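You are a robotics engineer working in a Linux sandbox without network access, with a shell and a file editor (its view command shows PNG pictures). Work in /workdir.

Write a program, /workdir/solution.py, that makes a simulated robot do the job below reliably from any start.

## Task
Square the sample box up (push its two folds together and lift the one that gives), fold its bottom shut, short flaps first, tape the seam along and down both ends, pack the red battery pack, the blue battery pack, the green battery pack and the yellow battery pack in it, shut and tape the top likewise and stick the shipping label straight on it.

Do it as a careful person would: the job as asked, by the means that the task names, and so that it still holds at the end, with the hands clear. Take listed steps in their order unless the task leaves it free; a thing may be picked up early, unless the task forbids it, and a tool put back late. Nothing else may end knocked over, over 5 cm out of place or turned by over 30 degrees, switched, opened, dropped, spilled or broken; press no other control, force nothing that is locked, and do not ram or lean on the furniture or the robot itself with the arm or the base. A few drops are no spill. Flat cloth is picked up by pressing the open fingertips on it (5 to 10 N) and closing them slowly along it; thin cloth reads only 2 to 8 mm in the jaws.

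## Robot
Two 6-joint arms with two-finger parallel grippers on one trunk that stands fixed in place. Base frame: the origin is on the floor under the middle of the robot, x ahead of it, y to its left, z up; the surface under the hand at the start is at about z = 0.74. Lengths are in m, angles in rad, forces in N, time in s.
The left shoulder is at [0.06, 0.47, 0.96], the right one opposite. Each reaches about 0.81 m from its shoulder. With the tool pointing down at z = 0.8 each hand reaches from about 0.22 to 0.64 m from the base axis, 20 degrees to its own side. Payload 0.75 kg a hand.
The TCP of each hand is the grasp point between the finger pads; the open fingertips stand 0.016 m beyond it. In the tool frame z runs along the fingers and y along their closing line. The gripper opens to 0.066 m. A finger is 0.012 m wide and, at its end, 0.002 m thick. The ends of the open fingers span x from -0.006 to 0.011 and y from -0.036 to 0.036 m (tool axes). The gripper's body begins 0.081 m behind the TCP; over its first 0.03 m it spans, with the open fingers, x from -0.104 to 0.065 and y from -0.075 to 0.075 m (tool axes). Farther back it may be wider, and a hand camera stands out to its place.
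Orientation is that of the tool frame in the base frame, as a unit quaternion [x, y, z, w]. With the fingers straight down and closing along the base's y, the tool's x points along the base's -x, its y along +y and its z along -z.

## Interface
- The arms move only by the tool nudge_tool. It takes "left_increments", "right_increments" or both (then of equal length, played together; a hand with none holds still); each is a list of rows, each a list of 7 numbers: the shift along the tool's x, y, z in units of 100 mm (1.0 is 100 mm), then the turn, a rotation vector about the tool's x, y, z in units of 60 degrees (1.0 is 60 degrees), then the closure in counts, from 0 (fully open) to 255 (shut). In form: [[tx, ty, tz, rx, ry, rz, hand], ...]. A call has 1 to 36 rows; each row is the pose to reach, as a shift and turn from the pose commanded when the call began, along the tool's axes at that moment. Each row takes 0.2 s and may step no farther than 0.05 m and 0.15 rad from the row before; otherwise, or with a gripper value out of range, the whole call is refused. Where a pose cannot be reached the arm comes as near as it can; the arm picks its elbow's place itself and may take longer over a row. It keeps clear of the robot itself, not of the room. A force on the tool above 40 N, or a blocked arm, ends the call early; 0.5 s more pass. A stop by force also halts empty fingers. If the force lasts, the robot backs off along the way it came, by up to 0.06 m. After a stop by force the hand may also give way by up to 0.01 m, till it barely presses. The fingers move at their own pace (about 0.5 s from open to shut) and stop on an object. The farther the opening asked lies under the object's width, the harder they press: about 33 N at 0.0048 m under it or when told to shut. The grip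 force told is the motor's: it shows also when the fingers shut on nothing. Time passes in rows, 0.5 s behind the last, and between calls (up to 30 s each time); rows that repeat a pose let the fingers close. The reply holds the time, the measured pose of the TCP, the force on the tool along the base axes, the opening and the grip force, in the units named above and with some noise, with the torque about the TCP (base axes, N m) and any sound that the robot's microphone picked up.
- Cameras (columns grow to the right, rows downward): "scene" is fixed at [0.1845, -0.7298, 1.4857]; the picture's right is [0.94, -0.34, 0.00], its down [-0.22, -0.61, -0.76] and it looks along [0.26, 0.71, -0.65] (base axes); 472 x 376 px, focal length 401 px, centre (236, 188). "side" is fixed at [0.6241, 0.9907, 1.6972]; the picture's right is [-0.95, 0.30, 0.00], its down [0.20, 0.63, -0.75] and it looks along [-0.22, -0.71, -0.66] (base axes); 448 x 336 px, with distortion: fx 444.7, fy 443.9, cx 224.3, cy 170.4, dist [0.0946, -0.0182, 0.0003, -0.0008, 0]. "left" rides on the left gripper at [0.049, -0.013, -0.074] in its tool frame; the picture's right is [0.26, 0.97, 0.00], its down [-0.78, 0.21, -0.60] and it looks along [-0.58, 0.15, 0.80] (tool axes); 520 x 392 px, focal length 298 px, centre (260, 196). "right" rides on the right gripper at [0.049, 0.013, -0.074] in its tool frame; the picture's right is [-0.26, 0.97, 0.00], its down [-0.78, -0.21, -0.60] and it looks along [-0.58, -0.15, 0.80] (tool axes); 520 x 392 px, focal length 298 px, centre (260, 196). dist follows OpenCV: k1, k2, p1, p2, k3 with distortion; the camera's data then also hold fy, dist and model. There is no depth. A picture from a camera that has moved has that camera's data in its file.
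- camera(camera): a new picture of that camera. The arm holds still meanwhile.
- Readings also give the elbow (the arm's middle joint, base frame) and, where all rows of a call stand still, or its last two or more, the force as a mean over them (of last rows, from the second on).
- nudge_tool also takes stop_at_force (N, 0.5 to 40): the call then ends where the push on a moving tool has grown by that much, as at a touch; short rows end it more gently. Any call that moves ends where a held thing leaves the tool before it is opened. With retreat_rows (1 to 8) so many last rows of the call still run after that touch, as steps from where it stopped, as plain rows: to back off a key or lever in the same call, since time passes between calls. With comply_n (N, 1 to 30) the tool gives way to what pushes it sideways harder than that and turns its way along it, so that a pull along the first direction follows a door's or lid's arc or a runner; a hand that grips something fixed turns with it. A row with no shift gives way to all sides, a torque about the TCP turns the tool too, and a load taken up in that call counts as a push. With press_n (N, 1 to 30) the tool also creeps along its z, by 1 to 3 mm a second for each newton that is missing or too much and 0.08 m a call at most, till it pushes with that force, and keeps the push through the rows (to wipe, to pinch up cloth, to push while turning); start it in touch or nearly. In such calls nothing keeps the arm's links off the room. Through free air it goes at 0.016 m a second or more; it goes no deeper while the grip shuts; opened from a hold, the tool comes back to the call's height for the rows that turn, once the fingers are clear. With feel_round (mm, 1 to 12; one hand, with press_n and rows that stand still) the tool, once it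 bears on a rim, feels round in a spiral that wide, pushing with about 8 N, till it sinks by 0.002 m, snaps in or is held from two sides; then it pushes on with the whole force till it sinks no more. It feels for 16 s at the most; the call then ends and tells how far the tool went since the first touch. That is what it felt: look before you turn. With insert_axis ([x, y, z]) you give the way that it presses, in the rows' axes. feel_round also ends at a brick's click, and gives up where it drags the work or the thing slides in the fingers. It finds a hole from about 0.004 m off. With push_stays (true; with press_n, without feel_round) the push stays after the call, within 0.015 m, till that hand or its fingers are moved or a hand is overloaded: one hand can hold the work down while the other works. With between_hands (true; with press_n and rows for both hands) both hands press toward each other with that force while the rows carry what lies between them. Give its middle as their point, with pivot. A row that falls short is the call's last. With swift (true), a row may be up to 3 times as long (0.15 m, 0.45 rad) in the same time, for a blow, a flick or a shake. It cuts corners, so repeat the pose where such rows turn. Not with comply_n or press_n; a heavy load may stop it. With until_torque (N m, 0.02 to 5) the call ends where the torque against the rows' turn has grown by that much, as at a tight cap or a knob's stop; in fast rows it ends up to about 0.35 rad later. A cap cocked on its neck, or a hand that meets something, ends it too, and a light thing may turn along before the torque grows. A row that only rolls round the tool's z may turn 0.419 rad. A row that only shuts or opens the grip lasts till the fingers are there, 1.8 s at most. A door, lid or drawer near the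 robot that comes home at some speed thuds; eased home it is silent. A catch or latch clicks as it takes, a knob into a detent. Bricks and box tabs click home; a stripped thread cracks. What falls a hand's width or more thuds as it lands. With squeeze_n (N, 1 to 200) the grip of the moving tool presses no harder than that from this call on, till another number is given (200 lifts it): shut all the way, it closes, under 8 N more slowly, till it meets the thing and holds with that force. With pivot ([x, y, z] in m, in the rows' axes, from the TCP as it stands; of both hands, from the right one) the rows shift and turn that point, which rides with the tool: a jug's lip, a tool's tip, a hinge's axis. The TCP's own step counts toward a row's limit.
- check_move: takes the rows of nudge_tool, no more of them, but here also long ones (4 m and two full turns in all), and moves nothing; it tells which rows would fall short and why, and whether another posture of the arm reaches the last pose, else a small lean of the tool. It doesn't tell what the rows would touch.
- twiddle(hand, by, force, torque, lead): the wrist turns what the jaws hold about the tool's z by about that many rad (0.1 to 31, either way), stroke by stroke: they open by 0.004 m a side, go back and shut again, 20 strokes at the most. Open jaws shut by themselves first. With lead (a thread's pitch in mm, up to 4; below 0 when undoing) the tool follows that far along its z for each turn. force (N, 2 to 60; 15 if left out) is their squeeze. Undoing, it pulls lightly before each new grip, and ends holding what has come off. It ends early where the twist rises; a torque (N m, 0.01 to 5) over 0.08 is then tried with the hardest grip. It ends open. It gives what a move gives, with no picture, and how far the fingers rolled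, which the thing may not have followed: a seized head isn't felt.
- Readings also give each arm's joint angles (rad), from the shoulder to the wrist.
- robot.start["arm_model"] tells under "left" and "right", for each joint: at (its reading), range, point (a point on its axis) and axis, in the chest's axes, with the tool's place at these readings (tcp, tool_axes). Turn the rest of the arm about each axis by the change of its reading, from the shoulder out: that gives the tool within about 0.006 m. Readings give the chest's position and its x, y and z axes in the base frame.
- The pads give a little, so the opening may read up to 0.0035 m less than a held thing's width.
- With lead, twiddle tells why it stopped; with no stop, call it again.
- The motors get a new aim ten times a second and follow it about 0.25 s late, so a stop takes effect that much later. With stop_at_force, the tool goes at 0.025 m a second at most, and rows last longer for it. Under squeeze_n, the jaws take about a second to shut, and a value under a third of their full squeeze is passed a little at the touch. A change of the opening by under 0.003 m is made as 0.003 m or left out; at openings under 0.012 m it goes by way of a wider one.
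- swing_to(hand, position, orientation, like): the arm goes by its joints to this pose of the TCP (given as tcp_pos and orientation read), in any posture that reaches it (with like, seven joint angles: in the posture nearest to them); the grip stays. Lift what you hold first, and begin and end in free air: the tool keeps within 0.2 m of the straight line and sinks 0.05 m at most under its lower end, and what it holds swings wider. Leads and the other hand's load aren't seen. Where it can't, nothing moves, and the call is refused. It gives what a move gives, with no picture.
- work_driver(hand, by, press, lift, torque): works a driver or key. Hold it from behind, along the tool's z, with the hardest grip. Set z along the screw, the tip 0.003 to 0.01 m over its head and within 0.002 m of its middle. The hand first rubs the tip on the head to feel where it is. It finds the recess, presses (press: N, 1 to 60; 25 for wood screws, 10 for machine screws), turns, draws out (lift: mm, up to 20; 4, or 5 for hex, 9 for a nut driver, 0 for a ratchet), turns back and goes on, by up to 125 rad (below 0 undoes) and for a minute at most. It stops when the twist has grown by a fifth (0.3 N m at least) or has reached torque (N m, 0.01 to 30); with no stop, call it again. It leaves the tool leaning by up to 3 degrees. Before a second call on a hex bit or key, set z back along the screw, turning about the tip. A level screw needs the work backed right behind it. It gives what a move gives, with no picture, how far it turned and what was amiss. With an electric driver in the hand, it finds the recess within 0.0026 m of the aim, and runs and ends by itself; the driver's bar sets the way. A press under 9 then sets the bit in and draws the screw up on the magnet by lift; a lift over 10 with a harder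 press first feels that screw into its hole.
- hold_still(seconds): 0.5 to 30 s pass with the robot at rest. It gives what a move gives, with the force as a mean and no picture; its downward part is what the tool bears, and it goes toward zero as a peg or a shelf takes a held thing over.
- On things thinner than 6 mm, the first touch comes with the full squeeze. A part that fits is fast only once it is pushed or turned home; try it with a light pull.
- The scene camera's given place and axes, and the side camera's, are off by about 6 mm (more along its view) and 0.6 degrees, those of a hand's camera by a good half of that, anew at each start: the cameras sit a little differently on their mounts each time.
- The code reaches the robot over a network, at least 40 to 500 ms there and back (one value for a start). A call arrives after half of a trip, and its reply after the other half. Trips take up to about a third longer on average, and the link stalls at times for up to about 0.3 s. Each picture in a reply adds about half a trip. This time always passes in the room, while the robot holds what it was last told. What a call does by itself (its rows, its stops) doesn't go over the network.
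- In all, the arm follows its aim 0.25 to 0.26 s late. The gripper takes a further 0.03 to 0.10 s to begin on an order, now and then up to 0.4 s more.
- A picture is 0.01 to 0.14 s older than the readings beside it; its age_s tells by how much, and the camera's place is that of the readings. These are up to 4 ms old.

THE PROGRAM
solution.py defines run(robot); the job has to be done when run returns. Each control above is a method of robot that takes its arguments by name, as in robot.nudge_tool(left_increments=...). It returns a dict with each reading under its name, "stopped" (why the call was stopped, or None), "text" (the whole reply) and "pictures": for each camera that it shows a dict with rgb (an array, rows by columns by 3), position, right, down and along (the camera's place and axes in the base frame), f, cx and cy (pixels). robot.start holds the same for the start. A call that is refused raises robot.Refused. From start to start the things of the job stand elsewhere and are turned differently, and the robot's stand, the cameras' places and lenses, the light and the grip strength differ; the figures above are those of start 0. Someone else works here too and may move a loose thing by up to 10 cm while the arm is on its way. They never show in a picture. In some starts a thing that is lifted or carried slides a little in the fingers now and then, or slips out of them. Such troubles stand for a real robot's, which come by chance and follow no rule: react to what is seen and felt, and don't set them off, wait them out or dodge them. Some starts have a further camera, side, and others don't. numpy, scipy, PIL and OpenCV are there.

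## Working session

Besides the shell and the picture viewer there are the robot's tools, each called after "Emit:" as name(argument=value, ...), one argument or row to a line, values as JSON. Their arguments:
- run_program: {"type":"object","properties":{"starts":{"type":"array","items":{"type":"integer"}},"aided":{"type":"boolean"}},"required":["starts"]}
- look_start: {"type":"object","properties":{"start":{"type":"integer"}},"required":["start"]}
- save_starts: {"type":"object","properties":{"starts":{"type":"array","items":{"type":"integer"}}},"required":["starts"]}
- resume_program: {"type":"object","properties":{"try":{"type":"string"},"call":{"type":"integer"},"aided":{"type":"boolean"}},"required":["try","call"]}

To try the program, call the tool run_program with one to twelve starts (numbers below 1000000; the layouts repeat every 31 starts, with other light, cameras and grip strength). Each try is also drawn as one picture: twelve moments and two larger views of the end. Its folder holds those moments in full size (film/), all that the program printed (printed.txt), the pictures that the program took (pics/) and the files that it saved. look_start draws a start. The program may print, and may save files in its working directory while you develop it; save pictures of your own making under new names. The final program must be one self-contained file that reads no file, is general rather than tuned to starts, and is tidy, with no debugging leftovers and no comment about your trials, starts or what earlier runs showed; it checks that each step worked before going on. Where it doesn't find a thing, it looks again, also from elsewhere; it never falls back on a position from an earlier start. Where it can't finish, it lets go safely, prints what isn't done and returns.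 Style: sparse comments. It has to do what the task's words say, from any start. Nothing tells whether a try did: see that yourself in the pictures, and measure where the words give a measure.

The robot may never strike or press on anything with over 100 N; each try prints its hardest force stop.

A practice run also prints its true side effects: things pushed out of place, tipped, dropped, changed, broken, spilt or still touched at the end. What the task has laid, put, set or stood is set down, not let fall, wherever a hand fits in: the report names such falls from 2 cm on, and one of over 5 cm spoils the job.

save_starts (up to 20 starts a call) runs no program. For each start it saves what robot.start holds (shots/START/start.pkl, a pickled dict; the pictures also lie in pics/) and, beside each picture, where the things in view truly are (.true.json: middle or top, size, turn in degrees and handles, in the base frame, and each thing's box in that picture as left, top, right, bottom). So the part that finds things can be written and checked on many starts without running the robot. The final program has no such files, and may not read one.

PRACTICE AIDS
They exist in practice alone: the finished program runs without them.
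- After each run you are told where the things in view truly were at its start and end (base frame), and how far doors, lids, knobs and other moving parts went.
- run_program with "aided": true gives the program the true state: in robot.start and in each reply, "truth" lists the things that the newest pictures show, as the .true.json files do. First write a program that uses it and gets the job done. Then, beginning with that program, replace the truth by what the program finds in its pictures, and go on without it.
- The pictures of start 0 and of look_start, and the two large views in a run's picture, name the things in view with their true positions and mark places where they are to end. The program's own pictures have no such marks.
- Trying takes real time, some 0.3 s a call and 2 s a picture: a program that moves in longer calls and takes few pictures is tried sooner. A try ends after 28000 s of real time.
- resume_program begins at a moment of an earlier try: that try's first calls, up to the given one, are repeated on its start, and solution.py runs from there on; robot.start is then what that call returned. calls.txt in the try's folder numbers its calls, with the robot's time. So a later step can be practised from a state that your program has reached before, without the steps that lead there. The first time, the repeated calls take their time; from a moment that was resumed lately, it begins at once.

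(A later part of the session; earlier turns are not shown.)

```bash
cd /workdir; sed -n 1,560p p/e_job.py
```

```text
# ---------------------------------------------------------------- the job

PACKS = 'red', 'blue', 'green', 'yellow'
FLAT_STATION = np.array([0.375, -0.125, rad(-90)])
FOLD_STATION = np.array([0.365, -0.045, rad(90)])
TAPE_STATION = np.array([0.362, -0.04, 0])
PACK_STATION = np.array([0.365, -0.015, rad(2)])
WORK_AREA = flat(0.36, -0.14, 0), (0.15, 0.235, 1)
HALF_LENGTH, HALF_WIDTH = Carton.LONG + Carton.BOARD, Carton.WIDE + Carton.BOARD
SURVEY = {'left': [[-0.43, 0.46, 1.76, 1.05, 1.83, 0.33], [0.18, -0.12, 2.21, 1.17, 0.63, 0.8],
                   [-0.18, 0.9, 0.92, 1.21, 1.79, 1.51], [0.31, 0.81, 0.83, 1.1, 1.19, 1.62],
                   [1.19, 0.75, 0.73, -0.37, 1.66, 2.35], [1.32, 0.36, 1.27, -0.22, 1.68, 1.35],
                   [0.98, -0.1, 2.42, -1.92, 0.52, -0.39], [1.35, -0.42, 2.39, -1.03, 0.76, -1.27],
                   [1.3, 0.96, 0.66, -1.1, 1.85, -1.86], [0.21, 0.39, 1.34, 0.43, 1.64, -1.08],
                   [0.82, 0.19, 1.59, -0.26, 1.78, -0.61]],
          'right': [[0.54, -0.13, 2.4, 1.71, 0.45, -0.16], [0.04, 0.83, 0.81, 1.1, 1.87, 0.85],
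                    [0.13, -0.11, 2.15, 0.74, 0.37, 2.58], [1.29, 0.08, 2.03, -0.75, 0.35, 2.57],
                    [0.34, 0.98, 0.52, 0.77, 1.58, 2.57], [1.33, 0.7, 0.57, -0.18, 1.93, 1.05],
                    [1.07, -0.03, 2.41, -1.97, 0.47, -0.27], [1.17, 0.98, 0.53, -0.93, 1.8, -1.09],
                    [0.99, 0.46, 1.28, -0.41, 1.92, -1.16], [0.27, 0.87, 0.76, 0.77, 1.8, -0.22],
                    [-0.09, 0.01, 1.77, 0.11, 1.45, 0.69]]}


def up(T, height):
    return shift(T, Z * height)


def dots(half, spacing=0.02):
    """Points spread over a level rectangle."""
    return np.array(list(product(*[np.linspace(-w, w, int(2 * w / spacing) + 2) for w in half[:2]], [0])))


class Bench:
    """Where the things on the table are, as last seen."""

    def __init__(self, rig):
        self.rig, self.model, self.at = rig, {}, {}

    def note(self, name, model, x):
        self.model[name], self.at[name] = model, np.array(x, float)
        self.rig.blocks[name] = model.bulk(self.at[name])

    def place(self, name):
        return self.model[name].place(self.at[name])

    def scan(self):
        rig, shots = self.rig, []
        for h in HANDS:
            rig.park(h)
        for h in HANDS:
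            for q in np.array(SURVEY[h]):
                if rig.room(h, q)[0] > 0:
                    rig.go(h, q)
                    view, q = rig.shoot(h)
                    shots.append((h, q, view))
            rig.park(h)
        return shots

    def survey(self):
        rig, shots = self.rig, self.scan()
        calibrate(rig.arm, shots)
        views = [view for *_, view in shots]
        things = {'box': (FlatCarton(), np.r_[FLAT_STATION, FlatCarton.REST]), 'gun': (Gun(), [0.45, -0.55, 0, 0]),
                  'label': (Label(), [0.6, 0.1, 0, 0]), **{name: (Pack(name), [0.45, 0.1, 0, 0]) for name in PACKS}}
        fits = {name: model.fit(views, np.array(x, float), 0.45) for name, (model, x) in things.items()}
        heights = [snap(views, things[name][0], x, np.r_[0.01, 0.01, 0.1, 0.02, [0.002] * (len(x) - 4)],
                        (10, 7, 5, 3, 2, 2))[0][[0, 1, 3]] for name, (x, _) in fits.items()]
        self.level(np.array(heights), views)
        for name, (x, _) in fits.items():
            self.note(name, things[name][0], things[name][0].refine(views, x * (np.arange(len(x)) != 3))[0])
        grid, wood, seen = top_view(views, 'brown', TABLE, 0.005)
        bare = (wood > 0.6) & seen
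        for name in ('box',) + PACKS:
            bare |= outside(rig.blocks[name][0], grid) < 0.012
        self.bare = cv2.distanceTransform(cv2.morphologyEx(bare.astype(np.uint8), cv2.MORPH_CLOSE, np.ones((3, 3))),
                                          cv2.DIST_L2, 5) * 0.005
        rig.floor = 0.79

    def level(self, heights, views):
        """Corrects the calibration so that the things lie on a level table at its height."""
        A = np.c_[np.ones(len(heights)), heights[:, 0] - 0.45, heights[:, 1]]
        z, sx, sy = least_squares(lambda p: np.r_[(A @ p - heights[:, 2]) / 0.001, p / [0.02, 0.015, 0.015]],
                                  np.zeros(3), loss='soft_l1').x
        M = inv(up(about(np.array([0.45, 0, TABLE]), turn([sy, -sx, 0], 1)), z))
        for arm in self.rig.arm.values():
            arm.mount = M @ arm.mount
        for view in views:
            view.place = M @ view.place

    def find(self, name, *guesses, hands=HANDS):
        """Looks at a thing, from new places if need be; guesses are (model, parameters). Tells which one holds."""
        guesses = [(model, x * (np.arange(len(x)) != 3)) for model, x in guesses or [(self.model[name], self.at[name])]]
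        self.rig.blocks[name] = [block for model, x in guesses for block in model.bulk(x)]
        enough = guesses[0][0].enough
        for attempt in range(3):
            views = self.watch(*guesses[0], hands, attempt) if attempt < 2 else [view for *_, view in self.scan()]
            fits = [(*model.fit(views, x, 0.01), k) for k, (model, x) in enumerate(guesses)]
            x, score, k = max(fits, key=lambda fit: fit[1])
            if score < enough + 0.2:
                fits = [(*guesses[i][0].fit(views, guesses[i][1], 0.14 if attempt < 2 else 0.6), i)
                        for i in {0, 1 % len(guesses), k, len(guesses) - 1}]
                x, score, k = max([(x, score + 0.07 * (score > enough), k)] + fits, key=lambda fit: fit[1])
            if score > enough:
                self.note(name, guesses[k][0], x)
                return k
        raise Trouble('the %s is not to be seen' % name)

    def watch(self, model, x, hands, attempt):
        """A view for each of the hands from its side, by the other hand if it cannot get there."""
        target, far, views = model.place(x)[:3, 3], (0.24 if isinstance(model, Slab) else 0.37) + 0.04 * attempt, []
        for h, k in zip(hands, (1, -1)):
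            way = lean([0.55 + k * (0.5 - attempt), -SIDE[h], 0], 35) if len(hands) > 1 or attempt else None
            if hands == [h, h]:
                way = lean([k, (0.6 * attempt - 0.3) * SIDE[h], 0], 16)
            try:
                views.append(self.rig.look(h, target, way, far))
            except Trouble:
                self.rig.park(h)
                views.append(self.rig.look(OTHER[h], target, way, far))
        return views

    def unmoved(self, name, h):
        """A last look from just over the thing."""
        view = self.rig.shoot(h)[0]
        model, before = self.model[name], self.at[name]
        x, share = snap([view], model, before, model.spread * 0.3, (12, 8, 5, 3, 3))
        return share * model.likeness([view], x) > 0.6 * model.enough + 0.04 and np.hypot(*(x - before)[:2]) < model.play

    def room(self, points, skip=(), blocks=()):
        """How far points on the table are from the things."""
        blocks = list(blocks) + [block for name in self.model if name not in skip for block in self.rig.blocks[name]]
        return np.min([np.min([outside(block, points + Z * z) for z in (0.01, 0.075)], 0) for block in blocks], 0)

    def bareness(self, points):
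        """How far points on the table are from its edges and from the things that are no part of the job."""
        return sample(self.bare, ((points - ground_map(TABLE, 0.005)[0, 0]) / 0.005)[..., 1::-1])


class Job:
    def __init__(self, robot):
        self.rig = Rig(robot)
        self.bench = Bench(self.rig)
        self.holding, self.packed, self.expected = {}, [], []
        self.berth, self.gun_home, self.gun_handled = None, None, False

    def attempt(self, action, *args):
        for count in range(4):
            try:
                if count and 'box' in self.bench.at:
                    self.find_box()
                    if self.berth is not None:
                        self.slide_box(self.berth)
                return action(*args)
            except (Trouble, ValueError, ArithmeticError, IndexError, cv2.error) as trouble:
                print('trouble:', trouble)
                self.recover()
        raise Trouble('four attempts have failed')

    def recover(self):
        """Sets down what is held and takes the hands away."""
        for h in HANDS:
            self.rig.arm[h].point = TIP
            with suppress(Trouble):
                self.lift(h)
        for h in HANDS:
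            with suppress(Trouble):
                if h in self.holding:
                    self.holding.pop(h)()
                self.rig.park(h)

    def lift(self, h):
        rig = self.rig
        for rise in (0.1, 0.05, 0.02):
            q = rig.arm[h].moved(rig.goal[h], rise * unit(Z - 0.5 * rig.aim(h)[:3, 2] * [1, 1, 0]))
            if rig.arm[h].margin(q) > 0:
                return rig.sweep(h, q, step=0.015)

    # ------------------------------------------------------------ packs

    def nearer(self, point):
        return min(HANDS, key=lambda h: np.linalg.norm(point - self.rig.arm[h].base))

    def find_pack(self, name):
        """It may also lie higher or lower than was thought. Should it stand on edge, it is laid down."""
        bench = self.bench
        for _ in range(4):
            heights = [bench.model[name].height] + [Pack.THICK * k for k in (1, 2, 3)]
            models = [Pack(name, z) for k, z in enumerate(heights) if k == 0 or abs(z - heights[0]) > 0.01]
            k = bench.find(name, *[(model, bench.at[name]) for model in models + [PackOnEdge(name)]],
                           hands=[self.nearer(bench.place(name)[:3, 3])] * 2)
            if k < len(models):
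                return
            self.lay_down(name, Pack(name), 0, 0.042)
        raise Trouble('the %s pack does not lie down' % name)

    def lay_down(self, name, model, along, height):
        """Tips a thing that stands on edge over to its left, with the fingertips."""
        rig, T, options = self.rig, flat(*self.at(name)), []
        for h, heading, tilt, k in product(HANDS, (X, -X, Y, -Y), (10, 35), (1, -1)):
            path = [T @ tip([along, y * height, height + z], lean(heading, tilt), k * np.cross(heading, Z))
                    for y, z in ((-0.8, 0.06), (-0.7, 0), (0.5, 0), (0.5, 0.06))]
            options.append((h, path, tilt / 30))
        option, q = self.easiest(options, [name])
        if not option:
            raise Trouble('the %s is out of reach' % name)
        rig.park(OTHER[option[0]])
        rig.go(option[0], q, SHUT)
        rig.settle(option[0])
        rig.follow({option[0]: option[1][1:]}, step=0.006)
        self.bench.note(name, model, np.r_[plan(T @ pose(0.85 * height * Y)), 0])

    def grips(self, name, pitches):
        """Tool poses relative to the pack, and their costs."""
        P = self.bench.place(name)
        for pitch, k, along in product(pitches, (1, -1), (0, -0.015, 0.015)):
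            tips = apply(P, [[along + x, y, -0.01] for x in (-0.008, 0.008) for y in (-0.038, 0.038)])
            crowding = max(0, 0.006 - self.bench.room(tips, [name]).min())
            yield tip([along, 0, -0.005], lean(X, pitch), k * Y), abs(pitch) / 40 + 25 * abs(along) + 150 * crowding

    def upright_reach(self, points, h):
        return np.linalg.norm((points - self.rig.arm[h].base)[..., :2], axis=-1) < 0.57

    def table_spots(self, name, h, aside=True):
        """Costs, poses and heights for a pack in easy reach and, if it is to lie aside, out of the way of the work."""
        bench, here = self.bench, self.at(name)
        spots = np.array(list(product(np.arange(0.23, 0.62, 0.01), np.arange(-0.4, 0.45, 0.01), np.arange(6) * np.pi / 6)))
        middles = spots * [1, 1, 0] + Z * TABLE
        good = self.upright_reach(middles, h) & (np.linalg.norm(spots[:, :2] - here[:2], axis=1) > 0.02)
        good &= self.label_room(middles) > 0.07
        good &= (outside(self.open_box(), middles) > 0.09) | (not aside)
        spots, middles = spots[good], middles[good]
        spots[:, 2] = here[2] + wrap(spots[:, 2] - here[2], np.pi)
        body, fingers = (local @ turn(Z, spots[:, 2]).transpose(0, 2, 1) + middles[:, None]
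                         for local in (dots(bench.model[name].half), dots((0.008, 0.04), 1)))
        room = np.min([bench.room(body, [name], [WORK_AREA] * aside).min(1), bench.bareness(body).min(1) - 0.003,
                       bench.room(fingers, [name]).min(1), bench.bareness(fingers).min(1)], 0)
        cost = np.linalg.norm((spots - here) * [1, 1, 0.03], axis=1) + 6 * np.maximum(0, 0.015 - room)
        return [(cost[k], spots[k], Pack.THICK) for k in np.argsort(cost) if room[k] > 0.003]

    def free_spots(self, name, h):
        """A few places out of the way, on the table or on a pack that is to be packed later."""
        found = self.table_spots(name, h)[:24:6]
        for base in PACKS[PACKS.index(name) + 1:]:
            x, height = self.at(base), self.bench.model[base].height + Pack.THICK
            x = np.r_[x[:2], self.at(name)[2] + wrap(x[2] - self.at(name)[2], np.pi)]
            if not self.in_the_way(base) and self.upright_reach(x * [1, 1, 0], h) and not self.covered(base):
                found.append((0.1 + 10 * height + 3 * max(0, 0.2 - x[1]), x, height))
        return found

    def covered(self, name):
        return any(self.bench.model[other].height > self.bench.model[name].height
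                   and np.linalg.norm(self.at(other)[:2] - self.at(name)[:2]) < 0.03 for other in PACKS)

    def at(self, name):
        return self.bench.at[name][:3]

    def label_room(self, points):
        return self.bench.room(points, ('box', 'gun') + PACKS)

    def in_the_way(self, name):
        P = self.bench.place(name)
        return (outside(WORK_AREA, apply(P, dots(self.bench.model[name].half))).min() < 0
                or outside(self.open_box(), P[:3, 3]) < 0.08)

    def easiest(self, options, skip=()):
        """Of options (hand, path, cost, ...): the one that is easiest to do, and its first posture."""
        found = []
        for h in HANDS:
            own = [option for option in options if option[0] == h]
            try:
                k, q, cost = self.rig.choose(h, [option[1] for option in own], [option[2] for option in own],
                                             (*skip, OTHER[h]))
                found.append((cost, own[k], q))
            except Trouble:
                pass
        return min(found, key=lambda e: e[0])[1:] if found else (None, None)

    def approach(self, name, option, q):
        """Brings the hand to the second pose of its path and checks that the thing is still there."""
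        rig, (h, path, *_) = self.rig, option
        rig.park(OTHER[h])
        rig.go(h, q, OPEN)
        rig.settle(h, near=0.004)
        rig.follow({h: path[1]}, step=0.012)
        if np.linalg.norm(rig.miss(h)) > 0.025:
            raise Trouble('the %s hand is held up' % h)
        rig.settle(h)
        if self.bench.unmoved(name, h):
            return True
        rig.follow({h: path[0]})
        return False

    def carry(self, name, option, q):
        """Takes a pack along a path: over, near, grip, ..., near, down. Tells whether it was there to be taken."""
        rig, (h, path, _, model, x) = self.rig, option
        if not self.approach(name, option, q):
            return False
        rig.follow({h: path[2]}, step=0.01)
        rig.settle(h, tries=1, near=0.002)
        rig.jaws(h, SHUT)
        held = inv(path[2]) @ self.bench.place(name)

        def gripped():
            return 0.044 < rig.width[h] < 0.056

        def set_down(*way):
            for T in way[:-1]:
                if not gripped():
                    raise Trouble('the %s pack is not in the fingers' % name)
                rig.follow({h: T})
            rig.settle(h)
            rig.follow({h: up(way[-1], -0.002)}, step=0.004, rest=1)

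        def let_go():
            rig.arm[h].carry()
            rig.jaws(h, OPEN)

        rig.arm[h].carry([[k * 0.035, 0, 0.01, 0.032] for k in (-1, 0, 1)], 1.8)
        try:
            set_down(*path[3:])
        except Trouble as trouble:
            print('trouble:', trouble)
            rig.wait(1)
            if gripped():
                set_down(*[up(T, 0.925 - T[2, 3]) for T in (rig.aim(h), path[2])], up(path[2], 0.008), path[2])
            self.bench.note(name, self.bench.model[name], np.r_[plan(rig.now(h) @ held), 0])
            let_go()
            self.lift(h)
            return False
        self.bench.note(name, model, np.r_[x, 0])
        let_go()
        rig.follow({h: path[-2:-4:-1]})
        return True

    def carries(self, name, goals):
        """Options for carrying a pack to the goals, low over the other packs, or over the label if that is near."""
        P, grips = self.bench.place(name), list(self.grips(name, (0, -12, 12, -25, 25, -40, 40)))
        low = TABLE + 0.03 + max(self.bench.model[other].height for other in PACKS if other not in self.packed)
        for h, cost, x, height in goals:
            D = flat(*x, TABLE + height - Pack.THICK / 2)
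            way = np.linspace(P[:3, 3], D[:3, 3], 15) * [1, 1, 0] + Z * TABLE
            level = low if self.label_room(way).min() > 0.07 else TABLE + 0.11
            for L, more in grips:
                A, E = P @ L, D @ L
                high = [up(T, level - S[2, 3]) for T, S in ((A, P), (E, D))]
                yield h, [up(A, 0.08), up(A, 0.035), A, *high, up(E, 0.008), E], 4 * cost + more, Pack(name, height), x

    def set_aside(self, name):
        """Where no hand can do it at once, the pack is carried or dragged to a place from which one can."""
        here, goals = self.at(name), [(h, *spot) for h in HANDS for spot in self.free_spots(name, h)]
        if not goals:
            raise Trouble('there is no room for the %s pack' % name)
        hand, _, goal, _ = min(goals, key=lambda goal: goal[1])
        relays = [spot for spot in self.table_spots(name, hand, not self.in_the_way(name))
                  if np.hypot(*(goal - spot[1])[:2]) < np.hypot(*(goal - here)[:2]) - 0.04]
        for choices in (goals, [(h, *spot) for h in HANDS for spot in relays[:48:12]]):
            option, q = self.easiest(list(self.carries(name, choices)), [name])
            if option:
                return self.carry(name, option, q)

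        def effort(spot):
            way = np.vstack([apply(flat(*x), dots(self.bench.model[name].half)) for x in np.linspace(here, spot[1], 9)])
            return spot[0] + 30 * max(0, 0.003 - self.bench.room(way, [name]).min())

        spots = [spot for h in HANDS for spot in self.table_spots(name, h)[:450:3]] or relays[:600:3]
        if not spots:
            raise Trouble('there is no room for the %s pack' % name)
        return self.drag(name, [min(spots, key=effort)[1]])

    def tidy(self, needed):
        """Sets packs aside, the last to be packed first, so that they can lie on one another if room is short."""
        for _ in range(12):
            names = [name for name in PACKS[::-1] if needed(name) and not self.covered(name)]
            if not names:
                return
            name = next((name for name in names if any(self.free_spots(name, h) for h in HANDS)), None)
            if name is None:
                raise Trouble('there is no room for the packs')
            self.find_pack(name)
            if needed(name) and self.set_aside(name):
                self.find_pack(name)
        raise Trouble('the packs cannot be set aside')

    def far_off(self, name):
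        x = self.at(name) * [1, 1, 0]
        return min(np.linalg.norm((x - arm.base)[:2]) for arm in self.rig.arm.values()) > 0.585

    def pack(self, name):
        """The packs go crosswise in one stack, between the short flaps."""
        bench = self.bench
        if self.in_box(name):
            return
        self.find_box()
        top, a, b = self.rim()
        model = Pack(name, Carton.BOARD + Pack.THICK * (len(self.packed) + 1))
        x = np.r_[top[:2], np.arctan2(b[1], b[0])]
        for _ in range(4):
            self.find_pack(name)
            options = []
            for h, k, (L, cost) in product(HANDS, (1, -1), self.grips(name, [0])):
                A = bench.place(name) @ L
                D = tip(np.r_[top[:2], TABLE + model.height - 0.015], -Z, k * a)
                over = [up(shift(D, b * SIDE[h] * y), z - D[2, 3]) for y, z in ((0.07, 0.935), (0, 0.875))]
                out = up(shift(A, (self.rig.arm[h].base - A[:3, 3]) * [0.08, 0.08, 0]), 0.925 - A[2, 3])
                options.append((h, [up(A, 0.08), up(A, 0.035), A, up(A, 0.05), out, *over, up(D, 0.008), D], cost, model, x))
            option, q = self.easiest(options, [name])
            if not option:
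                self.set_aside(name)
            elif self.carry(name, option, q):
                self.rig.follow({option[0]: option[1][5]})
            if self.in_box(name):
                return
        raise Trouble('the %s pack cannot be packed' % name)

    def in_box(self, name):
        """Looks into the box if the pack was last known to be near it."""
        middle = flat(*self.at('box'), TABLE + 0.05)
        if np.linalg.norm((self.at(name) - self.at('box'))[:2]) < 0.16:
            view = self.rig.look('left', middle[:3, 3], -Z, 0.3)
            points = apply(middle, dots((0.1, 0.065), 0.004))
            if sample(shade(view.rgb, name) * view.free, view.project(points)).mean() > 0.04:
                self.packed.append(name)
                self.rig.blocks[name] = []
        return name in self.packed

    def drag(self, name, stations):
        """Slides a flat thing by pressing the open fingertips on it; as far as it can."""
        rig, here = self.rig, self.at(name)
        height = TABLE + self.bench.model[name].height
        for share, twists in product((1, 0.5, 0.25), ([0], [-28, 28])):
            places, options = here + (np.array([here, *stations]) - here) * share, []
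            for h, twist, tilt, k in product(HANDS, twists, (0, -18, 18, -35, 35, -43, 43, -50, 50), (1, -1)):
                way = [flat(*x + Z * rad(twist), height) @ tip([0, 0, 0], lean(Y, tilt), k * X) for x in places]
                options.append((h, [up(way[0], 0.08), up(way[0], 0.035), *way, up(way[-1], 0.07)], abs(tilt) / 25))
            option, q = self.easiest(options, [name])
            if option:
                break
        else:
            raise Trouble('the %s is out of reach' % name)
        if not self.approach(name, option, q):
            return False
        h, path, _ = option
        rig.follow({h: [path[2], (path[2], -7 * Z)]}, step=0.006)
        for A, B in zip(path[2:], path[3:-1]):
            force = 3 * unit(B[:3, 3] - A[:3, 3] + 1e-9) - 7 * Z
            rig.follow({h: [(A, force), (B, force)]}, step=0.01, swing=0.05)
        rig.follow({h: path[-2:]}, step=0.012)
        self.bench.note(name, self.bench.model[name], np.r_[places[-1], self.bench.at[name][3:]])
        return True

    def slide(self, name, holds, stations, opening):
        """Slides a thing over the table by the easiest of the holds, each a tool pose and a cost; as far as it can."""
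        rig, here = self.rig, self.at(name)
        places = np.vstack([np.linspace(a, b, 5)[1:] for a, b in zip([here, *stations], stations)])
        for count in (len(places), len(places) // 2, len(places) // 4):
            motions = [up(flat(*x), 0.002) @ inv(flat(*here)) for x in (here, *places[:count])]
            option, q = self.easiest([(h, [T @ pose(-0.07 * Z), T, *[M @ T for M in motions]], cost)
                                      for h, (T, cost) in product(HANDS, holds)], [name])
            if option:
                break
        else:
            raise Trouble('the %s is out of reach' % name)
        h, (_, T, *way), _ = option
        rig.park(OTHER[h])
        rig.go(h, q, opening)
        rig.follow({h: T @ pose(-0.04 * Z)})
        rig.settle(h)
        rig.follow({h: T}, step=0.01)
        rig.jaws(h, SHUT)
        rig.follow({h: way}, step=0.008, swing=0.06)
        rig.settle(h, tries=1)
        rig.jaws(h, opening)
        rig.follow({h: way[-1] @ pose(-0.07 * Z)})
        return places[count - 1]

    # ------------------------------------------------------------ the box

    def find_box(self):
        """Tells apart what the last action was expected to bring about and the state before it."""
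        self.bench.find('box', *self.expected, (self.bench.model['box'], self.bench.at['box']))
        self.expected = []

    def flaps(self):
        return np.degrees(self.bench.at['box'][5:])

    def expect(self, long=None, short=None):
        x = self.bench.at['box'].copy()
        for k, angle in ((5, long), (7, short)):
            if angle is not None:
                x[k:k + 2] = rad(angle)
        self.expected = [(self.bench.model['box'], x)]

    def rim(self):
        """The middle of the upright box at the height of the long flaps' hinges, its length and its width axis."""
        B = self.bench.place('box')
        return B[:3, 3] + Z * Carton.RIM, B[:3, 0], B[:3, 1]

    def bring_box(self):
        def room_to_bend(x):
            return self.label_room(apply(flat(*x), dots((0.24, 0.121)) - 0.05 * X)).min()

        goal = FLAT_STATION + Y * np.clip(self.at('gun')[1] + 0.46, -0.06, 0)
        goal[0] -= np.clip(0.02 - room_to_bend(goal), 0, 0.015)
        for attempt in range(6):
            self.find_box()
            here = self.at('box')
            spare = min(here[0] - 0.19 * np.cos(here[2]) - 0.338, room_to_bend(here) - 0.004)
            if (np.abs(here - goal) < [0.014, 0.018, 0.26 + 0.03 * attempt]).all() and spare > -0.003 * attempt:
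                return
            beyond = goal + (goal - here) * [0.04, 0.08, 0] + Z * np.clip(goal[2] - here[2], -0.2, 0.2)
            ways = [[here + (beyond - here) * share, beyond]
                    for share in ([0.5, 0.5, 0.5], [0.9, 0.1, 0.9], [0.1, 0.9, 0.1], [0.9, 0.1, 0.1], [0.3, 0.3, 0.9])]
            if np.hypot(*(goal - here)[:2]) < 0.15 * abs(goal[2] - here[2]):  # it turns only while it slides
                ways = [[(here + beyond) / 2 + 0.045 * k * Y, beyond] for k in (1, -1)]

            def room(way):
                poses = [flat(*x) for a, b in zip([here] + way, way) for x in np.linspace(a, b, 7)[1:]]
                points = np.vstack([apply(T, dots((0.187, 0.121), 0.03)) for T in poses])
                return min(0.02, self.bench.room(points, ['box']).min())

            self.drag('box', max(ways, key=room))
        raise Trouble('the flat box does not come to its place')

    def choices(self, paths):
        return {h: self.rig.choose(h, paths[h], None, ('box', OTHER[h])) for h in HANDS}

    def both(self, paths, grips):
        """Brings both hands to the starts of their paths, each given as a list of choices; tells which were taken."""
        rig = self.rig
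        for checked in (False, True):
            chosen = self.choices(paths)
            if rig.room('left', chosen['left'][1])[0] < min(0.04, rig.room('left', chosen['left'][1], skip=['right'])[0]):
                rig.park('right')
            for h, grip in zip(HANDS, grips):
                rig.go(h, chosen[h][1], grip)
            if checked or self.confirm_box(HANDS):
                return {h: chosen[h][0] for h in HANDS}

    def confirm_box(self, hands):
        """Checks that the box is still there; tells whether the hands could see that without moving."""
        if any(self.bench.unmoved('box', h) for h in hands):
            return True
        before = self.at('box')
        self.bench.find('box', hands=hands)
        if (np.abs(self.at('box') - before) > [0.005, 0.005, 0.04]).any():
            raise Trouble('the box has been moved')
        return False

    def square(self):
        for attempt in range(5):
            x = self.bench.at['box']
            if -9 < np.degrees(x[4]) < 3.5 + attempt:
                return
            if x[4] > rad(80):
                self.bench.note('box', FlatCarton(), np.r_[x[:3], FlatCarton.REST])
                if np.abs(x[:2] - FLAT_STATION[:2]).max() > 0.07 or attempt > 1:
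                    self.bring_box()
            self.bend_box()
```

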